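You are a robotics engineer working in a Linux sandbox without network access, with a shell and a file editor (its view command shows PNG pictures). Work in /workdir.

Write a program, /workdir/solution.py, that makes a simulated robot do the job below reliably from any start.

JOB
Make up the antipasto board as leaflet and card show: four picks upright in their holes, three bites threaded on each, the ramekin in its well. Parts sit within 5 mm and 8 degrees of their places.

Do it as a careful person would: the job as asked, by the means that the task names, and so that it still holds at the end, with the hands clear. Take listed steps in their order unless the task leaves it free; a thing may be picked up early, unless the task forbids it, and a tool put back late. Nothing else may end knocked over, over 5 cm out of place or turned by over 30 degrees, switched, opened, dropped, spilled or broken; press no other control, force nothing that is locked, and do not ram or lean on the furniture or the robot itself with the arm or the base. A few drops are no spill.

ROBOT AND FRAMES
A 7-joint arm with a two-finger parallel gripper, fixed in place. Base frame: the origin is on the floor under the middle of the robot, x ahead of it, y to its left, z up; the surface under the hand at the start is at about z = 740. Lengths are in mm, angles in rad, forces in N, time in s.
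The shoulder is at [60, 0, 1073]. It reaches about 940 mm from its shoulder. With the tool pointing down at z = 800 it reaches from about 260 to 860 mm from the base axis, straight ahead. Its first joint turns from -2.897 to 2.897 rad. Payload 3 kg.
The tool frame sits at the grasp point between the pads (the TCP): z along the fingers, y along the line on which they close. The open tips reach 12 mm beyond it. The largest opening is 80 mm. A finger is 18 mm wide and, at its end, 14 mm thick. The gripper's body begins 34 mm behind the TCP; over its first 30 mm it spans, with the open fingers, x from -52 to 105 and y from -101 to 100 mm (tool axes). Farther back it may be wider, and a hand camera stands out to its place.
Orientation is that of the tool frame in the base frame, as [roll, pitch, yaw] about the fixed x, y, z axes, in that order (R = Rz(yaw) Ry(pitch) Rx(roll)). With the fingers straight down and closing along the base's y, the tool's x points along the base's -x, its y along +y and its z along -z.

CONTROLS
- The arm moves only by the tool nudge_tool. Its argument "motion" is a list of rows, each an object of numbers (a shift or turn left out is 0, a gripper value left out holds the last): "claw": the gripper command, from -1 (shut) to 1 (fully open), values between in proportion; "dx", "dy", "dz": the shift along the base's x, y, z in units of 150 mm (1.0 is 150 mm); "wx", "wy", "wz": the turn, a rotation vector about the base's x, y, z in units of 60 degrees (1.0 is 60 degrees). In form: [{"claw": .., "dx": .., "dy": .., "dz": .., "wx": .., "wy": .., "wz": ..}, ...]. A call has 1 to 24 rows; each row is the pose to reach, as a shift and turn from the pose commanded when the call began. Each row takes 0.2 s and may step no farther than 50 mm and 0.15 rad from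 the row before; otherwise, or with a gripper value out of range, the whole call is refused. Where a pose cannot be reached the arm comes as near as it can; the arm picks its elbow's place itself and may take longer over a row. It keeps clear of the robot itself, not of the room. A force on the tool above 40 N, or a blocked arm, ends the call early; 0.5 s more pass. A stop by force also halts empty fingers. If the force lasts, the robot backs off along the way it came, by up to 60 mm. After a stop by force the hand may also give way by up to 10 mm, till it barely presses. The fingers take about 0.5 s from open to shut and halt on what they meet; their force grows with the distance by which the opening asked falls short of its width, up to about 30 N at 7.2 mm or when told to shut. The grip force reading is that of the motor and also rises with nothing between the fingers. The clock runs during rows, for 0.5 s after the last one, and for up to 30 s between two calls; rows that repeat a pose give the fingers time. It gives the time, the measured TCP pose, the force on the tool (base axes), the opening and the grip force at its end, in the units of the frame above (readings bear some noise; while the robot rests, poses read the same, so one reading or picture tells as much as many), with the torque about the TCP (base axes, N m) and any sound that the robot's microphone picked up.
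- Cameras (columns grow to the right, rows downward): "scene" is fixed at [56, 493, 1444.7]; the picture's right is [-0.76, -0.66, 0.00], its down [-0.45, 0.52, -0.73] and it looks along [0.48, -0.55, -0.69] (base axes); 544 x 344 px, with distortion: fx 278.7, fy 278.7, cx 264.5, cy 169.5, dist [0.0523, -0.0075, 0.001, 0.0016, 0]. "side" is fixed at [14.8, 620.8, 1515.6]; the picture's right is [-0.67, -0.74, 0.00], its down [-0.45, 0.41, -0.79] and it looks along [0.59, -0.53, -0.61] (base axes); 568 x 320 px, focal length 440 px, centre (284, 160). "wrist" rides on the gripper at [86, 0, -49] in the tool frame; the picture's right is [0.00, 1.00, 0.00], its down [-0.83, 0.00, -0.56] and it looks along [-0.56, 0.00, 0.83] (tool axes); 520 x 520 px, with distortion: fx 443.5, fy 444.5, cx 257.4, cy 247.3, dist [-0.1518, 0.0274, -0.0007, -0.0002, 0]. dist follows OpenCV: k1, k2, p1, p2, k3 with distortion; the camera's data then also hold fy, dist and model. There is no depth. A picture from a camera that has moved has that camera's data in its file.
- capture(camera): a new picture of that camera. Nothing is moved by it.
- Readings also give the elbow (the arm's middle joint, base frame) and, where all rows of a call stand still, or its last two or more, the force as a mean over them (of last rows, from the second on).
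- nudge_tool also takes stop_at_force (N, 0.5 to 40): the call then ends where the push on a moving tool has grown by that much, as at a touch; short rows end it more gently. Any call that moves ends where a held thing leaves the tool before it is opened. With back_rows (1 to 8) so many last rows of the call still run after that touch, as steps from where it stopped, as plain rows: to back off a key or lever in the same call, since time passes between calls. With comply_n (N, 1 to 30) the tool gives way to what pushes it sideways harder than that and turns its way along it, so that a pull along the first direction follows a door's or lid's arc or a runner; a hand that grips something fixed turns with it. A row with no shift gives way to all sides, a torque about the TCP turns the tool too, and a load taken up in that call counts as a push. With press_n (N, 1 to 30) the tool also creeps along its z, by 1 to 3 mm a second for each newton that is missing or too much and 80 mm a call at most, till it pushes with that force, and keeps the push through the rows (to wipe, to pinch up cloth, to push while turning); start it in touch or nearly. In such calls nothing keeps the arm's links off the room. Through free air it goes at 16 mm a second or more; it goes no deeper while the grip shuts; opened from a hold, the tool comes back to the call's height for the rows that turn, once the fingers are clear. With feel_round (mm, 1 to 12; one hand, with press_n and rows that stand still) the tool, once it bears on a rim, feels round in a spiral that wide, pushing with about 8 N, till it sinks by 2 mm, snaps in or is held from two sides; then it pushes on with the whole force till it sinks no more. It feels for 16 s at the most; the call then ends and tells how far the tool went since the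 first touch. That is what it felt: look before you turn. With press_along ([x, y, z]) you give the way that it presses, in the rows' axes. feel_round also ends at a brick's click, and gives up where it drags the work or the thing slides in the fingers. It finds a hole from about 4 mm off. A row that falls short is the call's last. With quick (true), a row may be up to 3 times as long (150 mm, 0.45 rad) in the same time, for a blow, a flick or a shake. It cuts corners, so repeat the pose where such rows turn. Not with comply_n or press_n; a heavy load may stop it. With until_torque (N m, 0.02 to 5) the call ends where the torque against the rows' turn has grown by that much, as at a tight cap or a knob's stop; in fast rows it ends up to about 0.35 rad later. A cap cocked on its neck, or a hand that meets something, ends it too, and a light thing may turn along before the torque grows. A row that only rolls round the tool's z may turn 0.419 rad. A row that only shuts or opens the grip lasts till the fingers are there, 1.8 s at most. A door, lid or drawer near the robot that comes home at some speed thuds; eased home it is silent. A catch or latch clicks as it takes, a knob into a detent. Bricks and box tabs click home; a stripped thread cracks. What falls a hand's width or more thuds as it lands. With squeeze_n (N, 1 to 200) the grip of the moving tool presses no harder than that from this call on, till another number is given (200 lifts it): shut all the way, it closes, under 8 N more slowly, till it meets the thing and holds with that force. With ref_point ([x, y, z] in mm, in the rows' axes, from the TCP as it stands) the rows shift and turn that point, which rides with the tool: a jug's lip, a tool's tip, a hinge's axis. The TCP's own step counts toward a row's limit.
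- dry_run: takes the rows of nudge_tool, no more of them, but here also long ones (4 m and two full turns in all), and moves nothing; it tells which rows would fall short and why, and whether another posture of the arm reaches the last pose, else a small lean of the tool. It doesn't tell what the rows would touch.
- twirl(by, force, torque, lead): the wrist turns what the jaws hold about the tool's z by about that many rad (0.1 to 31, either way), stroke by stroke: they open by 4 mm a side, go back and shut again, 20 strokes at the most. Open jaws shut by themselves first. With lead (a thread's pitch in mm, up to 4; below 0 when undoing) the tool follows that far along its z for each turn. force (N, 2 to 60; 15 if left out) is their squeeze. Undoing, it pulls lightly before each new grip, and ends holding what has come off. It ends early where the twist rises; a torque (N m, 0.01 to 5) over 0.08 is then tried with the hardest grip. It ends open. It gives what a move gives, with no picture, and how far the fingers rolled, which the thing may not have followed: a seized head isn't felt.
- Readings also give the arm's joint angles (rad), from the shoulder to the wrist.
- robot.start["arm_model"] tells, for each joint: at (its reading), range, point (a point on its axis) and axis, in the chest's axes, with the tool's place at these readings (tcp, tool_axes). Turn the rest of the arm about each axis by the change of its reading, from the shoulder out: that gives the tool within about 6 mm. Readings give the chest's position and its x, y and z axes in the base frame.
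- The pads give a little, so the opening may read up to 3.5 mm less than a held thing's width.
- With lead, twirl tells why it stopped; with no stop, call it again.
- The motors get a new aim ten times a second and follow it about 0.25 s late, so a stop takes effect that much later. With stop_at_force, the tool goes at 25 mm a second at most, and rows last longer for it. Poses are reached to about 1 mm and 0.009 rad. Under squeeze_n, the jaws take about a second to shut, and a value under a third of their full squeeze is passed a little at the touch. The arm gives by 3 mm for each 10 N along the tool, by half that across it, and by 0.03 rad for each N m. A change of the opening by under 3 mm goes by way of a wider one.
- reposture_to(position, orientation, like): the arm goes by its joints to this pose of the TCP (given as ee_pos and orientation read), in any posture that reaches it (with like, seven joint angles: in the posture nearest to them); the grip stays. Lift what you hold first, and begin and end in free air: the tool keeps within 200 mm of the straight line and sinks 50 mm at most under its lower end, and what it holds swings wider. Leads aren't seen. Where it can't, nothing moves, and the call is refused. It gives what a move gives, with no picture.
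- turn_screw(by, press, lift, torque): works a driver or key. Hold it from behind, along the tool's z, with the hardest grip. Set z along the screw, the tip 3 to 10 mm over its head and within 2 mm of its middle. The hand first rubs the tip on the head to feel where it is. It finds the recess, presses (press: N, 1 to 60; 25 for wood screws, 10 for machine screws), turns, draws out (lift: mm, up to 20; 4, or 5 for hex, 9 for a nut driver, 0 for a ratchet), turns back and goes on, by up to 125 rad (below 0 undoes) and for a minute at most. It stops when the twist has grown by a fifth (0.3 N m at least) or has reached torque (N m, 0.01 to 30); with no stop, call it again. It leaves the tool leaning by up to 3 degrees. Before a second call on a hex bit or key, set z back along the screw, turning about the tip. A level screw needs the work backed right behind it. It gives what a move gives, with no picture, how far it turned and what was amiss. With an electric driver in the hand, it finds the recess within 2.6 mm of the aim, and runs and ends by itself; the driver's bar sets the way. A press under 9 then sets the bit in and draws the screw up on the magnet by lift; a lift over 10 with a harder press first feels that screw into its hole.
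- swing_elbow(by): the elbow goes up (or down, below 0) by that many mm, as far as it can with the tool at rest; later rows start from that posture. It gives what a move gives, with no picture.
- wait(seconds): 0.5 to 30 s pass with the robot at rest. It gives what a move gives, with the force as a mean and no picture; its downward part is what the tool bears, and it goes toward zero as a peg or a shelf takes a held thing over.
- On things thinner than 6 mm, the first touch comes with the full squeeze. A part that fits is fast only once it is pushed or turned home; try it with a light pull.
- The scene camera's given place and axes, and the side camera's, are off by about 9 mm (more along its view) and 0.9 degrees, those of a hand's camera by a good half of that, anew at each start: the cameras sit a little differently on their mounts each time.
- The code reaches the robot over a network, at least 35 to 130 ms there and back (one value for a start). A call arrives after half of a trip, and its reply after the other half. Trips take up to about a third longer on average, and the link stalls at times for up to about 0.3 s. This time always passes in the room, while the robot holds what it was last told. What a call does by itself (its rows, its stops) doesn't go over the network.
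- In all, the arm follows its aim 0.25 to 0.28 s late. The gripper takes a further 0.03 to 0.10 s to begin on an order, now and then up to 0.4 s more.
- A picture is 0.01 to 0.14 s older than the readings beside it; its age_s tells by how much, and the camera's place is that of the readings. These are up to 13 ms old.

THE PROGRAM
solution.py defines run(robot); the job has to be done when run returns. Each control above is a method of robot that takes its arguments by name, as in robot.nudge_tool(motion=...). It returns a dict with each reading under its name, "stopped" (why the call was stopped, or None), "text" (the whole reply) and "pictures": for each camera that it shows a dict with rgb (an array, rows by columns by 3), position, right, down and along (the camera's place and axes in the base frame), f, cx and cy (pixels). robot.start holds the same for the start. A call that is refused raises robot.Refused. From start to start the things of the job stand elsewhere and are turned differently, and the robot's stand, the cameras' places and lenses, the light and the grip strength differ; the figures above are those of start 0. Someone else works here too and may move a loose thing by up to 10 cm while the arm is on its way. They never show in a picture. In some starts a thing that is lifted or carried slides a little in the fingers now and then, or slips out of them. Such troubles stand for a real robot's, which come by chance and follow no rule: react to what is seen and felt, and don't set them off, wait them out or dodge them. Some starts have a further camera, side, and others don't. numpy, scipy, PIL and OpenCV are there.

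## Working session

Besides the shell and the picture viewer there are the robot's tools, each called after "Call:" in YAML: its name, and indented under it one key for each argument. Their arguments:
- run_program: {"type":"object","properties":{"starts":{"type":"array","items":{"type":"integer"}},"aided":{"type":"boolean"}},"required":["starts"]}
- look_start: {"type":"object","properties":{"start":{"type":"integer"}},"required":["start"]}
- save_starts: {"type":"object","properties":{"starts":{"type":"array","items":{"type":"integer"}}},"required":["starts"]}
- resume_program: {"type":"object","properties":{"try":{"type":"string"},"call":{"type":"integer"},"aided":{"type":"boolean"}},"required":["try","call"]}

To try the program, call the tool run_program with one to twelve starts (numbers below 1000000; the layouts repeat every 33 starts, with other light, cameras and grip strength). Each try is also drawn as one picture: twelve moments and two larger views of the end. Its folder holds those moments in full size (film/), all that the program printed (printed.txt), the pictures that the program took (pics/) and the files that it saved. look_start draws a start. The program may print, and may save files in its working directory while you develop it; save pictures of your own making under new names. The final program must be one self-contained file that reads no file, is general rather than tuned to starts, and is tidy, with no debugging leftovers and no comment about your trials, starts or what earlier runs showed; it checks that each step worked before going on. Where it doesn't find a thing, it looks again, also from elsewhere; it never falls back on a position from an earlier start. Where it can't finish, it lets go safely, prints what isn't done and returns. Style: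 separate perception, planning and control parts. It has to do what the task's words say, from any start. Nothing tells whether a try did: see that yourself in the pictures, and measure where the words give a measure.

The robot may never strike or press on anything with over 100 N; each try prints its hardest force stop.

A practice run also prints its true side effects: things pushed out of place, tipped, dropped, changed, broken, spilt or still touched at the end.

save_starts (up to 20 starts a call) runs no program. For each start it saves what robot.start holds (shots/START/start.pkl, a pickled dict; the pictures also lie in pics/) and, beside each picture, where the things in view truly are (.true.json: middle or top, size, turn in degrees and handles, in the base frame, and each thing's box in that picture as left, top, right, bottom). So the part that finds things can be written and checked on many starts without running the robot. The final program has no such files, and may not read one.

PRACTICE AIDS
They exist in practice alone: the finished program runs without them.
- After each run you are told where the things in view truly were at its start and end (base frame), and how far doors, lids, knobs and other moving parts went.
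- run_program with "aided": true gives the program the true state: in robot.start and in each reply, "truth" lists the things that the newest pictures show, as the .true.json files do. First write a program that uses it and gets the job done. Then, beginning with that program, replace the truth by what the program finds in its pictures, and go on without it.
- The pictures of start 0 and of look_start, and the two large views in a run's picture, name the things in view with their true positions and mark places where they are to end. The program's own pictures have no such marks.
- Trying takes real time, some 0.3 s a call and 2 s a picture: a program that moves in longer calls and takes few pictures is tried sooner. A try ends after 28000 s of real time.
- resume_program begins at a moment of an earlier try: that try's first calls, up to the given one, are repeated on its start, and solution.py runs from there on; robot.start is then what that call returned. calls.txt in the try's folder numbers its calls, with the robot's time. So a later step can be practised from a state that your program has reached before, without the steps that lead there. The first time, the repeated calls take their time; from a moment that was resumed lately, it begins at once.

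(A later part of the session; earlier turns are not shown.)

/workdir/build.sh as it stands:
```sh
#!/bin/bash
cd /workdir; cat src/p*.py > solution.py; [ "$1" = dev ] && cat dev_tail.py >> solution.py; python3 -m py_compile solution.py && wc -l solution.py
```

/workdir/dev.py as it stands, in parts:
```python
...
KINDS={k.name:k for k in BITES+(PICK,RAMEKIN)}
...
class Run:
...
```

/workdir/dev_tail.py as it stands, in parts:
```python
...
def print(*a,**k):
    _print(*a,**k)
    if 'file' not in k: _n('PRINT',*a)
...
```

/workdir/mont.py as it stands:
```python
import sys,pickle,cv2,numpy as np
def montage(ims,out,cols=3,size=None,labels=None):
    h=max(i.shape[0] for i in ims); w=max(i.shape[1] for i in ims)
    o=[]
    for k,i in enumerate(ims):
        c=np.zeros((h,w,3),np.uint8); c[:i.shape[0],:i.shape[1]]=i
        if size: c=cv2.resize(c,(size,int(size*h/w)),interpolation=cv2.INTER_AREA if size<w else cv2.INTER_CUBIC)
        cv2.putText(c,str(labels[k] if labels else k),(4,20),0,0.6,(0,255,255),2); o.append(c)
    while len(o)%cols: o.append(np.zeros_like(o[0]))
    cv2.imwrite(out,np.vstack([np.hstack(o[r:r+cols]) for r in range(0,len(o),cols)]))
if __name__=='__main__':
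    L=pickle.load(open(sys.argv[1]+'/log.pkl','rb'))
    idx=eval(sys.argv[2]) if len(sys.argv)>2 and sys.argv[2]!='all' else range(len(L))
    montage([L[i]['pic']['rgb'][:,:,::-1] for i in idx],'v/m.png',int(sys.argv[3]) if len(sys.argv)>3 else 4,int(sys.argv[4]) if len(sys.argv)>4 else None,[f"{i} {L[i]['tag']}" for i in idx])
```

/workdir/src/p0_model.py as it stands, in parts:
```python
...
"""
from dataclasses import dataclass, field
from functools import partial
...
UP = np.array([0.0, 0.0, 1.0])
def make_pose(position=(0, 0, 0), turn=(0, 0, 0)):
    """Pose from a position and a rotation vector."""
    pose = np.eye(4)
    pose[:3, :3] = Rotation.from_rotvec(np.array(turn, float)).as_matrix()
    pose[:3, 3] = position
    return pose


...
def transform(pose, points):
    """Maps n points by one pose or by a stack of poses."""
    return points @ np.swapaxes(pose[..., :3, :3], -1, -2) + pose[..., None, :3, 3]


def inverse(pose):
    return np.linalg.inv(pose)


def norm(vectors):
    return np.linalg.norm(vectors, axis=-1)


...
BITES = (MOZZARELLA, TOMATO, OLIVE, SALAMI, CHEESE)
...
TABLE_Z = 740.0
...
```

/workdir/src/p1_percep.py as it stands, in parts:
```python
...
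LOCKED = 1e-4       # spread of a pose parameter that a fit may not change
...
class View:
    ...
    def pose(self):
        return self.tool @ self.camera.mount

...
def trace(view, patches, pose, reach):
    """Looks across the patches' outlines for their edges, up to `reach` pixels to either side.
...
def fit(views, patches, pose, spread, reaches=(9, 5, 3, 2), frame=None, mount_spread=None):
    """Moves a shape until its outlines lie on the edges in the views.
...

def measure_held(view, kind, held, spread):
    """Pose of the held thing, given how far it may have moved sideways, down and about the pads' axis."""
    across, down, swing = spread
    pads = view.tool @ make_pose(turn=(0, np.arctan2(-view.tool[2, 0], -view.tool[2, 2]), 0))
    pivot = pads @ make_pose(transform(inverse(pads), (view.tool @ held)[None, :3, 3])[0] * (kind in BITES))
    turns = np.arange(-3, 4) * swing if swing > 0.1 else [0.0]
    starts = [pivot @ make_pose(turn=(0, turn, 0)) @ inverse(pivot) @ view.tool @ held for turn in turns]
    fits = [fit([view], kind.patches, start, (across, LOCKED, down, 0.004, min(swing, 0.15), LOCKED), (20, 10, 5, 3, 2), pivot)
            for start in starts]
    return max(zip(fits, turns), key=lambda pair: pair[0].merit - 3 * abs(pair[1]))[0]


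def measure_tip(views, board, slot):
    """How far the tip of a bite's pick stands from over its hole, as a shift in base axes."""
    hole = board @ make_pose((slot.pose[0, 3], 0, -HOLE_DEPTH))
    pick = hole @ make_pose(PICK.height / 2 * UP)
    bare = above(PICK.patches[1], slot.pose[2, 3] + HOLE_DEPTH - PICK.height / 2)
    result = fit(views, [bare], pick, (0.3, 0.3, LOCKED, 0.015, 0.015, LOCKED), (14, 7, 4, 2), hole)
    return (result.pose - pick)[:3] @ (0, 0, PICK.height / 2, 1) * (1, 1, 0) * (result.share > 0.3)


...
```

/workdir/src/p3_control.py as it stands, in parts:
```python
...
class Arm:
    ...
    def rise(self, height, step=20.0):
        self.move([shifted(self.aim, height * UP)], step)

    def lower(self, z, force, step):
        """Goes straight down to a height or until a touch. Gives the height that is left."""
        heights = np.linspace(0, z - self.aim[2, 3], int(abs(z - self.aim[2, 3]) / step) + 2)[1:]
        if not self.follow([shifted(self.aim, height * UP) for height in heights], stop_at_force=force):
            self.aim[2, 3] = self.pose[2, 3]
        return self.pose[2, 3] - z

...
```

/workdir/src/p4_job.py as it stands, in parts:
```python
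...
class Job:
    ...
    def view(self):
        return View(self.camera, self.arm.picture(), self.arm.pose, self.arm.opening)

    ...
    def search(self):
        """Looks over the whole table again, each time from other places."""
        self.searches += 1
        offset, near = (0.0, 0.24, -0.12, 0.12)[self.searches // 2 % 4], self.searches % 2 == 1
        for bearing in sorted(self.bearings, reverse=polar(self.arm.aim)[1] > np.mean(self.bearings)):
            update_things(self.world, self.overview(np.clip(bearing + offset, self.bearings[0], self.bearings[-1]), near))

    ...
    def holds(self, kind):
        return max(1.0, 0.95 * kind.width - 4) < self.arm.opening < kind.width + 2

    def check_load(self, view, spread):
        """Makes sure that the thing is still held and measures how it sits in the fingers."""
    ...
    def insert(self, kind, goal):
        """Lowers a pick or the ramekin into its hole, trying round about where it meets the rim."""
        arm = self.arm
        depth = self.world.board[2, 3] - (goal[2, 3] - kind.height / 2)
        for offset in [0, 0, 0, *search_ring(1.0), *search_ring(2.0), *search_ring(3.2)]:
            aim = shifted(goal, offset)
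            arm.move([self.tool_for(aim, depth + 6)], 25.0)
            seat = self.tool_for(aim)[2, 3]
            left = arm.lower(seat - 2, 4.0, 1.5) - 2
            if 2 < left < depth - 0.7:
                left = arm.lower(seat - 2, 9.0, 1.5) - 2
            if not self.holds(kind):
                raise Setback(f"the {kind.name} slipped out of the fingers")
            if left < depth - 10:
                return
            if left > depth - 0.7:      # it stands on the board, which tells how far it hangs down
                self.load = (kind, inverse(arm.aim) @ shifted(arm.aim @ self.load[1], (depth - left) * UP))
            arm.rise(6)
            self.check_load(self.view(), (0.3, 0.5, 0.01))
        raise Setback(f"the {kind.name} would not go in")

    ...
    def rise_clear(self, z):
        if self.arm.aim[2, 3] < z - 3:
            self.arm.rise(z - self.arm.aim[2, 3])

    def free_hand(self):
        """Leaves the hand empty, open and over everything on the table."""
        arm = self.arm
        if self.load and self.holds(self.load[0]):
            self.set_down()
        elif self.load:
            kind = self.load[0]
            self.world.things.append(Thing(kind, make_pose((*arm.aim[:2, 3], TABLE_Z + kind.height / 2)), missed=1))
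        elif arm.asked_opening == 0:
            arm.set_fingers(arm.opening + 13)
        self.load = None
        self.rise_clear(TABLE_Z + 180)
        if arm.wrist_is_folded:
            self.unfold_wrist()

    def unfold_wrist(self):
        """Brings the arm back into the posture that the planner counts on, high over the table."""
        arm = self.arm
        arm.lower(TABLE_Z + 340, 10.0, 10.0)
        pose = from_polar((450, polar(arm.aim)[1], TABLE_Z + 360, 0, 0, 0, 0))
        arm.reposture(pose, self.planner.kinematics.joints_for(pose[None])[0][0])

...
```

```bash
cd /workdir && cat > held.py <<'EOF'
import re,sys,glob,numpy as np
A=lambda s:np.array(s.split(),float); E={}
for f in sorted(sum((glob.glob(f'runs/{a}/trace.txt') for a in sys.argv[1:]),[])):
    L=open(f).read().split('\n'); last=None; retry=0
    for i,l in enumerate(L):
        m=re.search(r'pic (\d+) (\S+) TRUE held \[(.*?)\] tilt (\d+)',l)
        n=m and re.search(r'measure_held (\w+) was \[(.*?)\] now \[(.*?)\].*share (\S+)',L[i+1])
        if not n: continue
        t,now=A(m[3]),A(n[3])
        if m[2]=='pick_up': last=t
        elif last is not None:
            if np.abs(t-last).max()>2 or np.abs(t-now).max()>2.2: print(f[5:-10],m[1],m[2][:8],n[1],'slid',(t-last).round(1),'err',(now-t).round(1),'tilt',m[4],n[4]) if retry<2 else 0; retry+=1
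            else: retry=0
            last=t
        E.setdefault((n[1],m[2][:5]),[]).append(now-t)
for k,v in sorted(E.items()):
    if k[1]!='pick_': print(k,len(v),np.median(v,0).round(1),end='; ')
EOF
python3 held.py '013_*' '012_*'
```

```text
012_start0 49 hover<pu mozzarella slid [0.  0.2 0.4] err [-0.5 -0.3 -4. ] tilt 0 0.22/95
012_start0 79 hover<pu cheese slid [ -82.9 -521.9  192.6] err [-27.7 117.2 -98.5] tilt 0 0.47/43
012_start0 94 hover<pu olive slid [ -43.9 -217.7  171.6] err [ -9.5  59.3 -69.4] tilt 0 0.55/78
012_start12 68 hover<pu cheese slid [  73.4 -312.8  153.3] err [ -14.3  332.9 -158.8] tilt 0 0.72/92
012_start12 109 hover<pu olive slid [153.1 -17.1 235.3] err [-40.1  40.5 -70.3] tilt 0 0.68/75
012_start12 115 hover<pu ramekin slid [ 0.5 -0.5  0.1] err [-2.4  0.   0.5] tilt 1 0.66/141
012_start16 82 hover<pu cheese slid [-16.9  84.9 164.5] err [ 115.1   -0.7 -102. ] tilt 0 0.67/85
012_start16 103 hover<pu olive slid [ 20.9 -84.1 178. ] err [ 55.7  15.  -84.4] tilt 0 0.79/92
012_start20 103 hover<pu olive slid [-30.8 -41.3  75.6] err [ 30.9  41.1 -75.7] tilt 0 0.30/28
012_start3 76 hover<pu cheese slid [-344.6  -99.9  164.8] err [ 244.6  449.2 -164.2] tilt 0 0.63/87
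012_start3 100 hover<pu olive slid [-114.3 -109.    71.5] err [ 56.3  15.  -72.5] tilt 0 0.51/93
012_start3 135 insert<p ramekin slid [ 0.5 -0.1  0.7] err [-2.6 -0.1  0.5] tilt 0 0.54/149
012_start3 136 insert<p ramekin slid [ 0.1  0.  -0.3] err [-2.9 -0.1  1. ] tilt 0 0.54/147
012_start7 85 hover<pu cheese slid [-106.4 -250.6  166.8] err [  -1.7 -115.4 -102.3] tilt 0 0.58/80
012_start7 91 hover<pu olive slid [ 192.9 -168.5  165.7] err [-360.8  220.5 -168.2] tilt 0 0.56/85
012_start9 79 hover<pu cheese slid [-411.5  217.4  162.4] err [-117.3    0.5 -102.3] tilt 0 0.55/81
013_start10 72 hover<pu cheese slid [  26.6 -185.3  166.8] err [ 258.2  340.4 -165.8] tilt 0 0.68/79
013_start10 90 hover<pu olive slid [-118.5  -53.4  134.9] err [ 205.6  129.5 -130.2] tilt 0 0.42/90
013_start11 83 hover<pu cheese slid [-126.6  -30.   136. ] err [-9.750e+01  1.000e-01 -1.217e+02] tilt 0 0.54/89
013_start11 89 hover<pu olive slid [415.1 111.2 239.4] err [-139.1  296.1 -191.6] tilt 0 0.51/88
013_start13 80 hover<pu cheese slid [ -17.5 -525.5  186. ] err [-40.3 116.  -95.1] tilt 0 0.89/47
013_start13 107 hover<pu olive slid [ 72.8  99.2 151.8] err [-20.1  59.1 -68.1] tilt 0 0.61/43
013_start15 80 hover<pu cheese slid [  56.6 -271.3  178.7] err [ -96.8    0.2 -121.8] tilt 0 0.66/57
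013_start15 86 hover<pu olive slid [-218.2 -280.8   84.3] err [ 160.4  320.6 -106.3] tilt 0 0.46/40
013_start17 28 insert<p pick slid [ 2.9 -0.4 15.5] err [ -0.8   0.1 -16.6] tilt 0 0.41/141
013_start17 29 insert<p pick slid [ 1.6  0.1 -0.3] err [ -0.7   0.  -16.1] tilt 1 0.43/146
013_start17 69 hover<pu salami slid [0.8 0.2 5. ] err [ 0.6  0.  -0.1] tilt 5 0.59/68
013_start17 101 hover<pu cheese slid [-171.4 -322.8  157. ] err [ 146.9  396.6 -166.1] tilt 0 0.62/84
013_start17 119 hover<pu olive slid [ 327.2 -120.7  224.4] err [-223.9  163.9 -207.5] tilt 0 0.50/95
013_start18 94 hover<pu cheese slid [  85.  -151.8  182.5] err [ -96.7    0.4 -120.5] tilt 0 0.65/93
013_start18 106 hover<pu olive slid [213.9  25.1  70.4] err [-50.  -27.3 -70.1] tilt 0 0.72/93
013_start19 67 hover<pu cheese slid [-142.2 -488.5  154.7] err [ 274.8  380.2 -164.1] tilt 0 0.85/65
013_start19 103 hover<pu olive slid [ 107.9 -109.3  152.1] err [-14.7  55.6 -70.7] tilt 0 0.75/62
013_start21 77 hover<pu cheese slid [ 166.  -167.9  235.1] err [  35.2 -115.6  -95.9] tilt 0 0.65/93
013_start21 102 hover<pu olive slid [ 49.5 130.1  71.4] err [ 15.8 -56.4 -83.9] tilt 0 0.50/87
013_start22 70 hover<pu cheese slid [-259.6 -304.4  163.6] err [ 258.8  192.8 -163.8] tilt 0 0.69/67
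013_start22 110 hover<pu olive slid [  52.  -232.5  164. ] err [-27.6  49.5 -71.4] tilt 0 0.67/44
013_start28 84 hover<pu cheese slid [  24.4 -324.7  170.8] err [ -96.1    0.2 -121.4] tilt 180 0.56/96
013_start28 96 hover<pu olive slid [ 63.8 -83.2  70.9] err [-37.7  29.7 -77.5] tilt 0 0.54/104
013_start5 90 hover<pu cheese slid [ 172.7 -251.1  197.8] err [131.2   0.8 -80.2] tilt 0 0.75/99
013_start5 96 hover<pu olive slid [ -50.2 -185.4  148.4] err [ -35.1  204.3 -165.3] tilt 0 0.37/90
013_start8 55 hover<pu salami slid [0.7 0.5 5.3] err [ 0.2 -0.3 -0.3] tilt 1 0.88/111
013_start8 67 hover<pu cheese slid [-290.2 -364.7  155.3] err [ 118.1  441.8 -154.8] tilt 0 0.74/89
013_start8 91 hover<pu olive slid [  8.1 120.8  69.2] err [-18.  -58.4 -67.4] tilt 0 0.11/47
('cheese', 'hover') 38 [-1.   0.2 -0.4]; ('mozzarella', 'hover') 43 [ 0.1  0.  -0.3]; ('olive', 'hover') 73 [ 0.   0.1 -0.6]; ('olive', 'threa') 1 [-1.4  0.1  0.5]; ('pick', 'hover') 96 [ 0.   0.  -0.5]; ('pick', 'inser') 30 [ -1.2  -0.1 -12.8]; ('ramekin', 'hover') 17 [0.2 0.1 0.2]; ('ramekin', 'inser') 4 [-2.7 -0.1  0.8]; ('salami', 'hover') 46 [ 0.2  0.  -0.2]; ('tomato', 'hover') 39 [ 0.1 -0.1 -0.3]; 
```

```bash
cd /workdir && python3 - <<'EOF'
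p='src/p1_percep.py'; s=open(p).read()
a=s.index('def measure_held'); b=s.index('def measure_tip')
s=s[:a]+'''def measure_held(view, kind, held, spread):
    """Pose of the held thing, given how far it may have moved sideways, down and about the pads' axis."""
    across, down, swing = spread
    pads = view.tool @ make_pose(turn=(0, np.arctan2(-view.tool[2, 0], -view.tool[2, 2]), 0))
    pivot = pads @ make_pose(transform(inverse(pads), (view.tool @ held)[None, :3, 3])[0] * (kind in BITES))
    turns = np.arange(-3, 4) * swing if swing > 0.1 else [0.0]
    slides = np.arange(0, min(kind.height / 2, 30), 6.0) if down > 2 else [0.0]
    fits = []
    for turn, slide in product(turns, slides):
        start = pivot @ make_pose(slide * UP, (0, turn, 0)) @ inverse(pivot) @ view.tool @ held
        result = fit([view], kind.patches, start, (across, LOCKED, down, 0.004, min(swing, 0.15), LOCKED), (20, 10, 5, 3, 2), pivot)
        fits.append((result.merit - 3 * abs(turn) - 0.5 * slide, result))
    return max(fits, key=lambda pair: pair[0])[1]


'''+s[b:]
open(p,'w').write(s)
p='src/p4_job.py'; s=open(p).read()
s=s.replace('''            arm.rise(6)
            self.check_load(self.view(), (0.3, 0.5, 0.01))''','''            arm.rise(depth + 6, 8.0)
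            self.check_load(self.view(), (0.3, 2.5, 0.01))''')
s=s.replace('''        if arm.wrist_is_folded:
            self.unfold_wrist()

    def unfold''','''
    def unfold''')
s=s.replace('''        arm = self.arm
        if self.load and self.holds(self.load[0]):''','''        arm = self.arm
        if arm.wrist_is_folded:
            self.unfold_wrist()
        if self.load and self.holds(self.load[0]):''')
s=s.replace('''        arm.lower(TABLE_Z + 340, 10.0, 10.0)
''','''        with suppress(Setback):
            self.rise_clear(TABLE_Z + 340)
''')
open(p,'w').write(s)
p='src/p0_model.py'; s=open(p).read()
s=s.replace('from dataclasses import','from contextlib import suppress\nfrom dataclasses import'); open(p,'w').write(s)
EOF
cat > t20.py <<'EOF'
from dev import *
import collections
E=collections.defaultdict(list)
for a in sys.argv[1:]:
    r=Run(a); last=None
    for i,l in enumerate(r.L):
        if not l['load']: continue
        k=KINDS[l['load'][0]]
        if not(l['tag'].startswith('hover') or (l['tag'].startswith('insert') and i<31)): continue
        v=r.view(i); H=l['load'][1]; f=measure_held(v,k,H,(0.3,2.5,0.008)); tr=[t['centre'] for t in l['truth'] if norm(t['centre']-(v.tool@H)[:3,3])<22]
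        if not tr or f.share<0.3: 
            if f.share<0.3 or norm((f.pose-v.tool@H)[:3,3])>3: print(a,i,k.name,'%.2f'%f.share,(f.pose-v.tool@H)[:3,3])
            continue
        e=f.pose[:3,3]-tr[0]; E[k.name].append(norm(e))
        if norm(e)>2.2 or norm((f.pose-v.tool@H)[:3,3])>4: print(a,i,k.name,'err',e,'moved',(f.pose-v.tool@H)[:3,3],'%.2f'%f.share)
print({k:(len(v),round(np.median(v),1),round(max(v),1)) for k,v in E.items()})
EOF
python3 t20.py 013_start17 013_start8 013_start5 013_start10 013_start21 012_start0 012_start7 012_start20; ./build.sh dev
```

```text
013_start17 28 pick err [-0.87 -0.28 12.03] moved [-0.59 -0.31 -4.86] 0.40
013_start17 29 pick err [-0.94 -0.43 11.44] moved [-0.58 -0.1  -5.  ] 0.42
013_start17 30 pick err [-2.08 -0.3  12.49] moved [-0.4  -0.3  -2.64] 0.45
013_start17 69 salami err [-0.35 -0.55 -0.22] moved [ 0.22  0.36 -5.76] 0.76
013_start8 55 salami err [ 0.13 -0.38  0.33] moved [ 0.01  0.05 -5.82] 0.88
013_start8 91 olive 0.19 [-0.01  0.01 -2.19]
013_start21 90 olive 0.19 [-0.02 -0.   -2.93]
012_start7 117 olive 0.27 [-0.01  0.   -1.91]
{'pick': (38, np.float64(0.8), np.float64(12.7)), 'mozzarella': (17, np.float64(0.8), np.float64(1.3)), 'salami': (16, np.float64(0.6), np.float64(0.9)), 'tomato': (16, np.float64(0.7), np.float64(1.4)), 'cheese': (9, np.float64(1.1), np.float64(2.2)), 'olive': (22, np.float64(0.8), np.float64(1.3)), 'ramekin': (7, np.float64(0.6), np.float64(1.3))}
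1824 solution.py
```

Call:
run_program:
  starts: [23,24,25,26,27,30,31,32,4,7,9,29]
  aided: true

```text
start 23: the program ran to its end; ended at 720 s after 363 calls; force stops 0; side effects: none; picture: runs/014_start23/film.png
truly, at the start (base frame, mm): antipasto board middle [632.0, 108.0, 756.0], turned -89.0 degrees; cocktail pick middle [568.0, 451.0, 812.0], turned -95.0 degrees; cocktail pick middle [565.0, 411.0, 812.0], turned -95.0 degrees; cocktail pick middle [562.0, 371.0, 812.0], turned -95.0 degrees; cocktail pick middle [559.0, 331.0, 812.0], turned -95.0 degrees; olive ramekin middle [695.0, 328.0, 757.0], turned 77.0 degrees; mozzarella ball middle [827.0, -183.0, 752.0], turned 48.0 degrees; cherry tomato middle [787.0, 63.0, 752.0], turned -56.0 degrees; green olive middle [593.0, -365.0, 752.0], turned 43.0 degrees; salami chunk middle [625.0, -186.0, 758.0], turned -37.0 degrees; cheese cube middle [588.0, -312.0, 760.0], turned -36.0 degrees; green olive middle [727.0, 48.0, 752.0], turned 55.0 degrees; mozzarella ball middle [429.0, -41.0, 752.0], turned -114.0 degrees; cherry tomato middle [519.0, -6.0, 752.0], turned 41.0 degrees; green olive middle [773.0, -61.0, 752.0], turned 65.0 degrees; salami chunk middle [661.0, -309.0, 758.0], turned 33.0 degrees
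truly, at the end (base frame, mm): antipasto board middle [632.0, 108.0, 756.0], turned -89.0 degrees; cocktail pick middle [630.0, 232.0, 816.0], turned -120.0 degrees; cocktail pick middle [632.0, 58.0, 816.0], turned 139.0 degrees; cocktail pick middle [632.0, 116.0, 816.0], turned 170.0 degrees; cocktail pick middle [631.0, 175.0, 816.0], turned -173.0 degrees; olive ramekin middle [634.0, -8.0, 771.0], turned -83.0 degrees; mozzarella ball middle [632.0, 117.0, 798.0], turned -41.0 degrees; cherry tomato middle [632.0, 117.0, 823.0], turned -71.0 degrees; green olive middle [630.0, 233.0, 847.0], turned 119.0 degrees; salami chunk middle [632.0, 58.0, 794.0], turned 98.0 degrees; cheese cube middle [632.0, 175.0, 812.0], turned -89.0 degrees; green olive middle [632.0, 117.0, 847.0], turned -79.0 degrees; mozzarella ball middle [631.0, 233.0, 798.0], turned 53.0 degrees; cherry tomato middle [631.0, 233.0, 823.0], turned 13.0 degrees; green olive middle [633.0, 59.0, 834.0], turned 110.0 degrees; salami chunk middle [632.0, 175.0, 794.0], turned 64.0 degrees
The board is made up.

start 24: the program ran to its end; ended at 709 s after 366 calls; force stops 0; side effects: none; picture: runs/014_start24/film.png
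truly, at the start (base frame, mm): antipasto board middle [513.0, 173.0, 756.0], turned 12.0 degrees; cocktail pick middle [502.0, 456.0, 812.0], turned -63.0 degrees; cocktail pick middle [520.0, 420.0, 812.0], turned -63.0 degrees; cocktail pick middle [539.0, 384.0, 812.0], turned -63.0 degrees; cocktail pick middle [557.0, 349.0, 812.0], turned -63.0 degrees; olive ramekin middle [661.0, 380.0, 757.0], turned -139.0 degrees; mozzarella ball middle [743.0, -27.0, 752.0], turned 92.0 degrees; cherry tomato middle [684.0, -32.0, 752.0], turned -150.0 degrees; green olive middle [751.0, -391.0, 752.0], turned 154.0 degrees; salami chunk middle [778.0, -237.0, 748.0], turned 38.0 degrees; cheese cube middle [688.0, -104.0, 760.0], turned -93.0 degrees; green olive middle [533.0, -180.0, 762.0], turned 155.0 degrees; mozzarella ball middle [632.0, -35.0, 752.0], turned -25.0 degrees; cherry tomato middle [501.0, -376.0, 752.0], turned 175.0 degrees; green olive middle [494.0, -90.0, 752.0], turned 45.0 degrees; salami chunk middle [663.0, -431.0, 748.0], turned -2.0 degrees
truly, at the end (base frame, mm): antipasto board middle [513.0, 173.0, 756.0], turned 12.0 degrees; cocktail pick middle [448.0, 160.0, 816.0], turned 13.0 degrees; cocktail pick middle [504.0, 172.0, 816.0], turned -153.0 degrees; cocktail pick middle [391.0, 148.0, 816.0], turned -175.0 degrees; cocktail pick middle [561.0, 183.0, 816.0], turned -175.0 degrees; olive ramekin middle [626.0, 197.0, 771.0], turned -58.0 degrees; mozzarella ball middle [505.0, 171.0, 798.0], turned 102.0 degrees; cherry tomato middle [505.0, 172.0, 823.0], turned 176.0 degrees; green olive middle [561.0, 184.0, 834.0], turned -30.0 degrees; salami chunk middle [561.0, 183.0, 794.0], turned 35.0 degrees; cheese cube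 middle [448.0, 159.0, 812.0], turned -169.0 degrees; green olive middle [504.0, 171.0, 847.0], turned 151.0 degrees; mozzarella ball middle [390.0, 148.0, 798.0], turned -45.0 degrees; cherry tomato middle [392.0, 148.0, 823.0], turned -177.0 degrees; green olive middle [391.0, 148.0, 847.0], turned 71.0 degrees; salami chunk middle [448.0, 159.0, 794.0], turned -20.0 degrees
The board is made up.

start 25: the program ran to its end; ended at 1020 s after 545 calls; force stops 0; side effects: none; picture: runs/014_start25/film.png
truly, at the start (base frame, mm): antipasto board middle [698.0, 150.0, 756.0], turned 85.0 degrees; cocktail pick middle [599.0, 489.0, 812.0], turned -101.0 degrees; cocktail pick middle [591.0, 450.0, 812.0], turned -101.0 degrees; cocktail pick middle [584.0, 411.0, 812.0], turned -101.0 degrees; cocktail pick middle [576.0, 371.0, 812.0], turned -101.0 degrees; olive ramekin middle [717.0, 388.0, 757.0], turned -66.0 degrees; mozzarella ball middle [438.0, -97.0, 752.0], turned 92.0 degrees; cherry tomato middle [632.0, -358.0, 752.0], turned -140.0 degrees; green olive middle [724.0, -321.0, 752.0], turned -165.0 degrees; salami chunk middle [518.0, -105.0, 748.0], turned -153.0 degrees; cheese cube middle [662.0, -277.0, 760.0], turned 29.0 degrees; green olive middle [818.0, -128.0, 752.0], turned -175.0 degrees; mozzarella ball middle [515.0, -13.0, 752.0], turned 166.0 degrees; cherry tomato middle [849.0, -290.0, 752.0], turned -118.0 degrees; green olive middle [757.0, -161.0, 762.0], turned 88.0 degrees; salami chunk middle [817.0, -62.0, 748.0], turned 56.0 degrees
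truly, at the end (base frame, mm): antipasto board middle [698.0, 150.0, 756.0], turned 85.0 degrees; cocktail pick middle [703.0, 199.0, 816.0], turned 160.0 degrees; cocktail pick middle [697.0, 141.0, 816.0], turned 138.0 degrees; cocktail pick middle [692.0, 83.0, 816.0], turned -178.0 degrees; cocktail pick middle [686.0, 26.0, 816.0], turned -148.0 degrees; olive ramekin middle [717.0, 388.0, 757.0], turned -66.0 degrees; mozzarella ball middle [686.0, 25.0, 798.0], turned -108.0 degrees; cherry tomato middle [687.0, 26.0, 823.0], turned 171.0 degrees; green olive middle [685.0, 26.0, 847.0], turned -51.0 degrees; salami chunk middle [692.0, 84.0, 794.0], turned -144.0 degrees; cheese cube middle [691.0, 84.0, 812.0], turned -5.0 degrees; green olive middle [697.0, 141.0, 847.0], turned 151.0 degrees; mozzarella ball middle [698.0, 141.0, 798.0], turned 145.0 degrees; cherry tomato middle [698.0, 141.0, 823.0], turned 87.0 degrees; green olive middle [692.0, 84.0, 834.0], turned 173.0 degrees; salami chunk middle [703.0, 199.0, 794.0], turned -9.0 degrees
olive on pick 1: the arm was stopped on its way (stopped in row 17: the held thing left the tool; the commanded pose is now the measured one)
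olive on pick 4: found no grasp for the olive
olive on pick 4: found no grasp for the olive
olive on pick 4: found no grasp for the olive
olive on pick 4: found no grasp for the olive
olive on pick 4: found no grasp for the olive
olive on pick 4: found no grasp for the olive
olive on pick 4: found no grasp for the olive
olive on pick 4: found no grasp for the olive
olive on pick 4: found no grasp for the olive
olive on pick 4: found no grasp for the olive
olive on pick 4: found no grasp for the olive
olive on pick 4: found no grasp for the olive
olive on pick 4: found no grasp for the olive
olive on pick 4: found no grasp for the olive
Giving up: too many setbacks in one step
Not done: olive on pick 4, ramekin in its well

start 26: the program ran to its end; ended at 761 s after 377 calls; force stops 0; side effects: none; picture: runs/014_start26/film.png
truly, at the start (base frame, mm): antipasto board middle [552.0, 166.0, 756.0], turned 175.0 degrees; cocktail pick middle [502.0, 461.0, 812.0], turned -100.0 degrees; cocktail pick middle [495.0, 422.0, 812.0], turned -100.0 degrees; cocktail pick middle [488.0, 382.0, 812.0], turned -100.0 degrees; cocktail pick middle [482.0, 343.0, 812.0], turned -100.0 degrees; olive ramekin middle [681.0, 411.0, 757.0], turned 88.0 degrees; mozzarella ball middle [421.0, -58.0, 752.0], turned 158.0 degrees; cherry tomato middle [761.0, -197.0, 752.0], turned -59.0 degrees; green olive middle [659.0, -20.0, 752.0], turned -47.0 degrees; salami chunk middle [561.0, 52.0, 748.0], turned 10.0 degrees; cheese cube middle [366.0, -85.0, 750.0], turned 18.0 degrees; green olive middle [595.0, 3.0, 752.0], turned 129.0 degrees; mozzarella ball middle [774.0, -271.0, 752.0], turned -129.0 degrees; cherry tomato middle [707.0, -383.0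, 752.0], turned -119.0 degrees; green olive middle [667.0, 25.0, 752.0], turned -84.0 degrees; salami chunk middle [515.0, -269.0, 753.0], turned 47.0 degrees
truly, at the end (base frame, mm): antipasto board middle [552.0, 166.0, 756.0], turned 175.0 degrees; cocktail pick middle [503.0, 170.0, 816.0], turned 176.0 degrees; cocktail pick middle [619.0, 161.0, 816.0], turned 147.0 degrees; cocktail pick middle [560.0, 165.0, 816.0], turned -180.0 degrees; cocktail pick middle [676.0, 156.0, 816.0], turned 57.0 degrees; olive ramekin middle [437.0, 175.0, 771.0], turned 49.0 degrees; mozzarella ball middle [676.0, 156.0, 798.0], turned -27.0 degrees; cherry tomato middle [677.0, 156.0, 823.0], turned -62.0 degrees; green olive middle [560.0, 165.0, 847.0], turned -82.0 degrees; salami chunk middle [502.0, 170.0, 794.0], turned -24.0 degrees; cheese cube middle [503.0, 169.0, 812.0], turned 86.0 degrees; green olive middle [619.0, 161.0, 834.0], turned 81.0 degrees; mozzarella ball middle [560.0, 166.0, 798.0], turned -88.0 degrees; cherry tomato middle [560.0, 166.0, 823.0], turned -162.0 degrees; green olive middle [503.0, 170.0, 834.0], turned -163.0 degrees; salami chunk middle [618.0, 161.0, 794.0], turned 131.0 degrees
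tomato on pick 1: the tomato has moved
The board is made up.

start 27: the program ran to its end; ended at 719 s after 385 calls; force stops 0; side effects: none; picture: runs/014_start27/film.png
truly, at the start (base frame, mm): antipasto board middle [382.0, 367.0, 756.0], turned 97.0 degrees; cocktail pick middle [232.0, 741.0, 812.0], turned -21.0 degrees; cocktail pick middle [270.0, 727.0, 812.0], turned -21.0 degrees; cocktail pick middle [307.0, 713.0, 812.0], turned -21.0 degrees; cocktail pick middle [344.0, 699.0, 812.0], turned -21.0 degrees; olive ramekin middle [175.0, 586.0, 757.0], turned 131.0 degrees; mozzarella ball middle [610.0, 396.0, 752.0], turned -29.0 degrees; cherry tomato middle [622.0, 217.0, 762.0], turned 133.0 degrees; green olive middle [627.0, 87.0, 752.0], turned 36.0 degrees; salami chunk middle [870.0, 138.0, 748.0], turned -122.0 degrees; cheese cube middle [786.0, 126.0, 750.0], turned -143.0 degrees; green olive middle [801.0, 357.0, 752.0], turned -37.0 degrees; mozzarella ball middle [472.0, 543.0, 752.0], turned -69.0 degrees; cherry tomato middle [586.0, 112.0, 752.0], turned -85.0 degrees; green olive middle [853.0, 309.0, 752.0], turned 162.0 degrees; salami chunk middle [677.0, 52.0, 748.0], turned -128.0 degrees
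truly, at the end (base frame, mm): antipasto board middle [382.0, 367.0, 756.0], turned 97.0 degrees; cocktail pick middle [390.0, 301.0, 816.0], turned -162.0 degrees; cocktail pick middle [397.0, 243.0, 816.0], turned 13.0 degrees; cocktail pick middle [376.0, 416.0, 816.0], turned -133.0 degrees; cocktail pick middle [383.0, 358.0, 816.0], turned -124.0 degrees; olive ramekin middle [367.0, 482.0, 771.0], turned 178.0 degrees; mozzarella ball middle [383.0, 358.0, 798.0], turned 12.0 degrees; cherry tomato middle [398.0, 243.0, 823.0], turned 87.0 degrees; green olive middle [390.0, 300.0, 834.0], turned -2.0 degrees; salami chunk middle [390.0, 301.0, 794.0], turned 6.0 degrees; cheese cube middle [377.0, 415.0, 812.0], turned -173.0 degrees; green olive middle [384.0, 358.0, 847.0], turned 46.0 degrees; mozzarella ball middle [398.0, 242.0, 798.0], turned -138.0 degrees; cherry tomato middle [383.0, 359.0, 823.0], turned -49.0 degrees; green olive middle [376.0, 416.0, 834.0], turned -85.0 degrees; salami chunk middle [377.0, 416.0, 794.0], turned 176.0 degrees
salami on pick 2: the salami has moved
The board is made up.

start 30: the program ran to its end; ended at 769 s after 383 calls; force stops 0; side effects: none; picture: runs/014_start30/film.png
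truly, at the start (base frame, mm): antipasto board middle [467.0, 277.0, 756.0], turned 141.0 degrees; cocktail pick middle [616.0, 604.0, 812.0], turned -91.0 degrees; cocktail pick middle [615.0, 564.0, 812.0], turned -91.0 degrees; cocktail pick middle [614.0, 524.0, 812.0], turned -91.0 degrees; cocktail pick middle [613.0, 484.0, 812.0], turned -91.0 degrees; olive ramekin middle [735.0, 418.0, 757.0], turned 19.0 degrees; mozzarella ball middle [746.0, -253.0, 752.0], turned 89.0 degrees; cherry tomato middle [731.0, 129.0, 752.0], turned -107.0 degrees; green olive middle [627.0, -137.0, 762.0], turned 118.0 degrees; salami chunk middle [625.0, -291.0, 748.0], turned -21.0 degrees; cheese cube middle [760.0, -32.0, 750.0], turned 46.0 degrees; green olive middle [581.0, -138.0, 762.0], turned 102.0 degrees; mozzarella ball middle [478.0, -150.0, 752.0], turned 176.0 degrees; cherry tomato middle [757.0, 60.0, 752.0], turned 115.0 degrees; green olive middle [508.0, 43.0, 750.0], turned -89.0 degrees; salami chunk middle [708.0, -66.0, 758.0], turned 46.0 degrees
truly, at the end (base frame, mm): antipasto board middle [467.0, 277.0, 756.0], turned 141.0 degrees; cocktail pick middle [429.0, 308.0, 816.0], turned 113.0 degrees; cocktail pick middle [474.0, 272.0, 816.0], turned -11.0 degrees; olive ramekin middle [378.0, 350.0, 771.0], turned -35.0 degrees; mozzarella ball middle [475.0, 272.0, 798.0], turned -145.0 degrees; cherry tomato middle [565.0, 198.0, 823.0], turned -41.0 degrees; green olive middle [429.0, 308.0, 834.0], turned 94.0 degrees; salami chunk middle [519.0, 235.0, 794.0], turned 105.0 degrees; cheese cube middle [429.0, 308.0, 812.0], turned 140.0 degrees; green olive middle [474.0, 272.0, 847.0], turned -165.0 degrees; mozzarella ball middle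 [564.0, 198.0, 798.0], turned -163.0 degrees; cherry tomato middle [474.0, 272.0, 823.0], turned 149.0 degrees; green olive middle [564.0, 199.0, 847.0], turned 177.0 degrees; salami chunk middle [430.0, 309.0, 794.0], turned 158.0 degrees; cheese cube middle [519.0, 235.0, 812.0], turned 141.0 degrees; green olive middle [519.0, 235.0, 834.0], turned 3.0 degrees
tomato on pick 3: the arm was stopped on its way (stopped in row 12: the held thing left the tool; the commanded pose is now the measured one)
The board is made up.

start 31: the program ran to its end; ended at 748 s after 367 calls; force stops 0; side effects: none; picture: runs/014_start31/film.png
truly, at the start (base frame, mm): antipasto board middle [480.0, 203.0, 756.0], turned 5.0 degrees; cocktail pick middle [608.0, 539.0, 812.0], turned -98.0 degrees; cocktail pick middle [603.0, 499.0, 812.0], turned -98.0 degrees; cocktail pick middle [597.0, 460.0, 812.0], turned -98.0 degrees; cocktail pick middle [592.0, 420.0, 812.0], turned -98.0 degrees; olive ramekin middle [480.0, 440.0, 757.0], turned -19.0 degrees; mozzarella ball middle [683.0, -237.0, 762.0], turned 136.0 degrees; cherry tomato middle [509.0, 12.0, 752.0], turned 99.0 degrees; green olive middle [766.0, -190.0, 752.0], turned -153.0 degrees; salami chunk middle [722.0, 20.0, 748.0], turned 122.0 degrees; cheese cube middle [633.0, 61.0, 750.0], turned 111.0 degrees; green olive middle [543.0, -346.0, 752.0], turned -82.0 degrees; mozzarella ball middle [441.0, -14.0, 752.0], turned 4.0 degrees; cherry tomato middle [452.0, -129.0, 752.0], turned -77.0 degrees; green olive middle [662.0, 7.0, 752.0], turned -24.0 degrees; salami chunk middle [710.0, -376.0, 748.0], turned 144.0 degrees
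truly, at the end (base frame, mm): antipasto board middle [480.0, 203.0, 756.0], turned 5.0 degrees; cocktail pick middle [529.0, 207.0, 816.0], turned 176.0 degrees; cocktail pick middle [471.0, 202.0, 816.0], turned -45.0 degrees; cocktail pick middle [355.0, 193.0, 816.0], turned -125.0 degrees; cocktail pick middle [413.0, 197.0, 816.0], turned -33.0 degrees; olive ramekin middle [595.0, 212.0, 771.0], turned -118.0 degrees; mozzarella ball middle [472.0, 202.0, 798.0], turned 36.0 degrees; cherry tomato middle [356.0, 192.0, 823.0], turned -150.0 degrees; green olive middle [472.0, 202.0, 847.0], turned -161.0 degrees; salami chunk middle [413.0, 197.0, 794.0], turned -144.0 degrees; cheese cube middle [412.0, 196.0, 812.0], turned 94.0 degrees; green olive middle [529.0, 207.0, 834.0], turned -91.0 degrees; mozzarella ball middle [355.0, 193.0, 798.0], turned 63.0 degrees; cherry tomato middle [472.0, 201.0, 823.0], turned -57.0 degrees; green olive middle [356.0, 192.0, 847.0], turned -48.0 degrees; salami chunk middle [530.0, 206.0, 794.0], turned -91.0 degrees
The board is made up.

start 32: the program ran to its end; ended at 873 s after 421 calls; force stops 0; side effects: none; picture: runs/014_start32/film.png
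truly, at the start (base frame, mm): antipasto board middle [593.0, 100.0, 756.0], turned -90.0 degrees; cocktail pick middle [599.0, 454.0, 812.0], turned -91.0 degrees; cocktail pick middle [598.0, 414.0, 812.0], turned -91.0 degrees; cocktail pick middle [598.0, 374.0, 812.0], turned -91.0 degrees; cocktail pick middle [598.0, 334.0, 812.0], turned -91.0 degrees; olive ramekin middle [676.0, 414.0, 757.0], turned -60.0 degrees; mozzarella ball middle [719.0, -419.0, 752.0], turned 111.0 degrees; cherry tomato middle [851.0, -126.0, 752.0], turned -109.0 degrees; green olive middle [672.0, -386.0, 752.0], turned -150.0 degrees; salami chunk middle [450.0, -186.0, 748.0], turned -113.0 degrees; cheese cube middle [401.0, -252.0, 750.0], turned -139.0 degrees; green olive middle [575.0, -369.0, 752.0], turned -29.0 degrees; mozzarella ball middle [743.0, -116.0, 752.0], turned 7.0 degrees; cherry tomato middle [452.0, -238.0, 752.0], turned 99.0 degrees; green olive middle [698.0, -335.0, 762.0], turned 168.0 degrees; salami chunk middle [449.0, -4.0, 748.0], turned -64.0 degrees
truly, at the end (base frame, mm): antipasto board middle [593.0, 100.0, 756.0], turned -90.0 degrees; cocktail pick middle [593.0, 51.0, 816.0], turned 155.0 degrees; cocktail pick middle [593.0, 109.0, 816.0], turned -28.0 degrees; cocktail pick middle [593.0, 225.0, 816.0], turned 149.0 degrees; olive ramekin middle [594.0, -14.0, 771.0], turned 109.0 degrees; mozzarella ball middle [593.0, 225.0, 798.0], turned 136.0 degrees; cherry tomato middle [593.0, 109.0, 823.0], turned 39.0 degrees; green olive middle [594.0, 108.0, 847.0], turned 180.0 degrees; salami chunk middle [593.0, 51.0, 794.0], turned -149.0 degrees; cheese cube middle [592.0, 166.0, 812.0], turned -87.0 degrees; green olive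 middle [593.0, 166.0, 834.0], turned 106.0 degrees; mozzarella ball middle [594.0, 109.0, 798.0], turned -3.0 degrees; cherry tomato middle [593.0, 225.0, 823.0], turned 92.0 degrees; green olive middle [593.0, 51.0, 834.0], turned -86.0 degrees; salami chunk middle [593.0, 167.0, 794.0], turned -39.0 degrees; cheese cube middle [593.0, 50.0, 812.0], turned -180.0 degrees
mozzarella on pick 1: the mozzarella has moved
mozzarella on pick 3: the arm was stopped on its way (stopped in row 10: the held thing left the tool; the commanded pose is now the measured one)
The board is made up.

start 4: the program ran to its end; ended at 853 s after 425 calls; force stops 0; side effects: none; picture: runs/014_start4/film.png
truly, at the start (base frame, mm): antipasto board middle [543.0, 223.0, 756.0], turned 170.0 degrees; cocktail pick middle [664.0, 549.0, 812.0], turned -111.0 degrees; cocktail pick middle [649.0, 511.0, 812.0], turned -111.0 degrees; cocktail pick middle [635.0, 474.0, 812.0], turned -111.0 degrees; cocktail pick middle [620.0, 437.0, 812.0], turned -111.0 degrees; olive ramekin middle [526.0, 470.0, 757.0], turned 163.0 degrees; mozzarella ball middle [520.0, 90.0, 752.0], turned 74.0 degrees; cherry tomato middle [589.0, 57.0, 752.0], turned 146.0 degrees; green olive middle [590.0, -294.0, 752.0], turned -141.0 degrees; salami chunk middle [516.0, -222.0, 753.0], turned 160.0 degrees; cheese cube middle [576.0, -28.0, 760.0], turned 168.0 degrees; green olive middle [720.0, 80.0, 752.0], turned 74.0 degrees; mozzarella ball middle [362.0, -105.0, 752.0], turned 83.0 degrees; cherry tomato middle [676.0, -38.0, 762.0], turned 18.0 degrees; green olive middle [756.0, -184.0, 752.0], turned -78.0 degrees; salami chunk middle [660.0, -306.0, 748.0],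 turned 18.0 degrees
truly, at the end (base frame, mm): antipasto board middle [543.0, 223.0, 756.0], turned 170.0 degrees; cocktail pick middle [495.0, 232.0, 816.0], turned 98.0 degrees; cocktail pick middle [609.0, 211.0, 816.0], turned -115.0 degrees; cocktail pick middle [552.0, 221.0, 816.0], turned -46.0 degrees; cocktail pick middle [666.0, 200.0, 816.0], turned 58.0 degrees; olive ramekin middle [430.0, 243.0, 771.0], turned 118.0 degrees; mozzarella ball middle [666.0, 201.0, 798.0], turned 63.0 degrees; cherry tomato middle [667.0, 201.0, 823.0], turned 17.0 degrees; green olive middle [666.0, 201.0, 847.0], turned -61.0 degrees; salami chunk middle [610.0, 211.0, 794.0], turned -118.0 degrees; cheese cube middle [609.0, 212.0, 812.0], turned 170.0 degrees; green olive middle [495.0, 232.0, 834.0], turned 77.0 degrees; mozzarella ball middle [553.0, 221.0, 798.0], turned -120.0 degrees; cherry tomato middle [552.0, 222.0, 823.0], turned -8.0 degrees; green olive middle [609.0, 211.0, 834.0], turned -73.0 degrees; salami chunk middle [496.0, 233.0, 794.0], turned -52.0 degrees
mozzarella on pick 3: the arm was stopped on its way (stopped in row 18: the held thing left the tool; the commanded pose is now the measured one)
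mozzarella on pick 3: the mozzarella has turned in the fingers
The board is made up.

start 7: the program ran to its end; ended at 997 s after 547 calls; force stops 0; side effects: none; picture: runs/014_start7/film.png
truly, at the start (base frame, mm): antipasto board middle [604.0, 158.0, 756.0], turned -96.0 degrees; cocktail pick middle [453.0, 425.0, 812.0], turned -78.0 degrees; cocktail pick middle [461.0, 385.0, 812.0], turned -78.0 degrees; cocktail pick middle [470.0, 346.0, 812.0], turned -78.0 degrees; cocktail pick middle [478.0, 307.0, 812.0], turned -78.0 degrees; olive ramekin middle [621.0, 499.0, 757.0], turned -70.0 degrees; mozzarella ball middle [459.0, 109.0, 752.0], turned 62.0 degrees; cherry tomato middle [626.0, -239.0, 762.0], turned 163.0 degrees; green olive middle [379.0, -70.0, 752.0], turned -97.0 degrees; salami chunk middle [541.0, -299.0, 748.0], turned 147.0 degrees; cheese cube middle [485.0, -279.0, 750.0], turned 71.0 degrees; green olive middle [508.0, -182.0, 750.0], turned 100.0 degrees; mozzarella ball middle [535.0, -103.0, 762.0], turned -22.0 degrees; cherry tomato middle [760.0, -272.0, 752.0], turned -44.0 degrees; green olive middle [562.0, -237.0, 762.0], turned 129.0 degrees; salami chunk middle [403.0, -292.0, 748.0], turned 59.0 degrees
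truly, at the end (base frame, mm): antipasto board middle [604.0, 158.0, 756.0], turned -96.0 degrees; cocktail pick middle [599.0, 109.0, 816.0], turned -57.0 degrees; cocktail pick middle [604.0, 167.0, 816.0], turned -177.0 degrees; cocktail pick middle [610.0, 225.0, 816.0], turned -178.0 degrees; cocktail pick middle [616.0, 282.0, 816.0], turned 165.0 degrees; olive ramekin middle [594.0, 44.0, 771.0], turned -88.0 degrees; mozzarella ball middle [616.0, 283.0, 798.0], turned 42.0 degrees; cherry tomato middle [605.0, 167.0, 823.0], turned 158.0 degrees; green olive middle [599.0, 110.0, 834.0], turned -162.0 degrees; salami chunk middle [599.0, 109.0, 794.0], turned -114.0 degrees; cheese cube middle [610.0, 226.0, 812.0], turned 88.0 degrees; green olive middle [616.0, 283.0, 847.0], turned -132.0 degrees; mozzarella ball middle [605.0, 167.0, 798.0], turned 64.0 degrees; cherry tomato middle [616.0, 282.0, 823.0], turned -48.0 degrees; green olive middle [605.0, 167.0, 847.0], turned -102.0 degrees; salami chunk middle [611.0, 225.0, 794.0], turned 97.0 degrees
salami on pick 4: the fingers met something beside the salami
The board is made up.

start 9: the program ran to its end; ended at 746 s after 372 calls; force stops 0; side effects: none; picture: runs/014_start9/film.png
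truly, at the start (base frame, mm): antipasto board middle [364.0, 512.0, 756.0], turned 43.0 degrees; cocktail pick middle [182.0, 744.0, 812.0], turned -29.0 degrees; cocktail pick middle [217.0, 725.0, 812.0], turned -29.0 degrees; cocktail pick middle [252.0, 706.0, 812.0], turned -29.0 degrees; cocktail pick middle [287.0, 686.0, 812.0], turned -29.0 degrees; olive ramekin middle [425.0, 778.0, 757.0], turned 155.0 degrees; mozzarella ball middle [549.0, 169.0, 752.0], turned -59.0 degrees; cherry tomato middle [524.0, 264.0, 752.0], turned -58.0 degrees; green olive middle [663.0, 424.0, 762.0], turned 89.0 degrees; salami chunk middle [468.0, 369.0, 748.0], turned 46.0 degrees; cheese cube middle [615.0, 374.0, 760.0], turned -1.0 degrees; green olive middle [519.0, 514.0, 752.0], turned -70.0 degrees; mozzarella ball middle [734.0, 232.0, 752.0], turned -174.0 degrees; cherry tomato middle [597.0, 251.0, 752.0], turned 106.0 degrees; green olive middle [587.0, 512.0, 750.0], turned 41.0 degrees; salami chunk middle [836.0, 227.0, 748.0], turned 62.0 degrees
truly, at the end (base frame, mm): antipasto board middle [364.0, 512.0, 756.0], turned 43.0 degrees; cocktail pick middle [400.0, 545.0, 816.0], turned -114.0 degrees; cocktail pick middle [272.0, 427.0, 816.0], turned 34.0 degrees; cocktail pick middle [315.0, 467.0, 816.0], turned 34.0 degrees; cocktail pick middle [358.0, 506.0, 816.0], turned 33.0 degrees; olive ramekin middle [448.0, 590.0, 771.0], turned -68.0 degrees; mozzarella ball middle [272.0, 428.0, 798.0], turned -61.0 degrees; cherry tomato middle [272.0, 428.0, 823.0], turned 28.0 degrees; green olive middle [357.0, 506.0, 847.0], turned -34.0 degrees; salami chunk middle [315.0, 467.0, 794.0], turned -1.0 degrees; cheese cube middle [315.0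, 466.0, 812.0], turned 43.0 degrees; green olive middle [273.0, 428.0, 847.0], turned -132.0 degrees; mozzarella ball middle [358.0, 506.0, 798.0], turned 154.0 degrees; cherry tomato middle [358.0, 507.0, 823.0], turned 90.0 degrees; green olive middle [315.0, 467.0, 834.0], turned -136.0 degrees; salami chunk middle [401.0, 546.0, 794.0], turned 104.0 degrees
The board is made up.

start 29: the program ran to its end; ended at 762 s after 371 calls; force stops 0; side effects: none; picture: runs/014_start29/film.png
truly, at the start (base frame, mm): antipasto board middle [559.0, 268.0, 756.0], turned 167.0 degrees; cocktail pick middle [582.0, 541.0, 812.0], turned -116.0 degrees; cocktail pick middle [565.0, 505.0, 812.0], turned -116.0 degrees; cocktail pick middle [547.0, 469.0, 812.0], turned -116.0 degrees; cocktail pick middle [530.0, 433.0, 812.0], turned -116.0 degrees; olive ramekin middle [753.0, 498.0, 757.0], turned 67.0 degrees; mozzarella ball middle [631.0, 58.0, 752.0], turned 8.0 degrees; cherry tomato middle [417.0, -35.0, 752.0], turned -51.0 degrees; green olive middle [603.0, 124.0, 752.0], turned 163.0 degrees; salami chunk middle [433.0, 64.0, 748.0], turned 137.0 degrees; cheese cube middle [680.0, -319.0, 750.0], turned 86.0 degrees; green olive middle [749.0, -71.0, 752.0], turned -129.0 degrees; mozzarella ball middle [393.0, -201.0, 752.0], turned -94.0 degrees; cherry tomato middle [488.0, -215.0, 752.0], turned -91.0 degrees; green olive middle [586.0, -269.0, 752.0], turned -139.0 degrees; salami chunk middle [763.0, -141.0, 748.0], turned 61.0 degrees
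truly, at the end (base frame, mm): antipasto board middle [559.0, 268.0, 756.0], turned 167.0 degrees; cocktail pick middle [511.0, 280.0, 816.0], turned -38.0 degrees; cocktail pick middle [568.0, 266.0, 816.0], turned 168.0 degrees; cocktail pick middle [624.0, 253.0, 816.0], turned -48.0 degrees; cocktail pick middle [681.0, 240.0, 816.0], turned 42.0 degrees; olive ramekin middle [447.0, 295.0, 771.0], turned -8.0 degrees; mozzarella ball middle [680.0, 240.0, 798.0], turned -51.0 degrees; cherry tomato middle [681.0, 240.0, 823.0], turned 115.0 degrees; green olive middle [624.0, 253.0, 834.0], turned 105.0 degrees; salami chunk middle [625.0, 253.0, 794.0], turned -57.0 degrees; cheese cube middle [510.0, 279.0, 812.0], turned -103.0 degrees; green olive middle [511.0, 279.0, 834.0], turned -127.0 degrees; mozzarella ball middle [567.0, 267.0, 798.0], turned -107.0 degrees; cherry tomato middle [568.0, 267.0, 823.0], turned -59.0 degrees; green olive middle [568.0, 266.0, 847.0], turned -151.0 degrees; salami chunk middle [510.0, 279.0, 794.0], turned 108.0 degrees
The board is made up.
```

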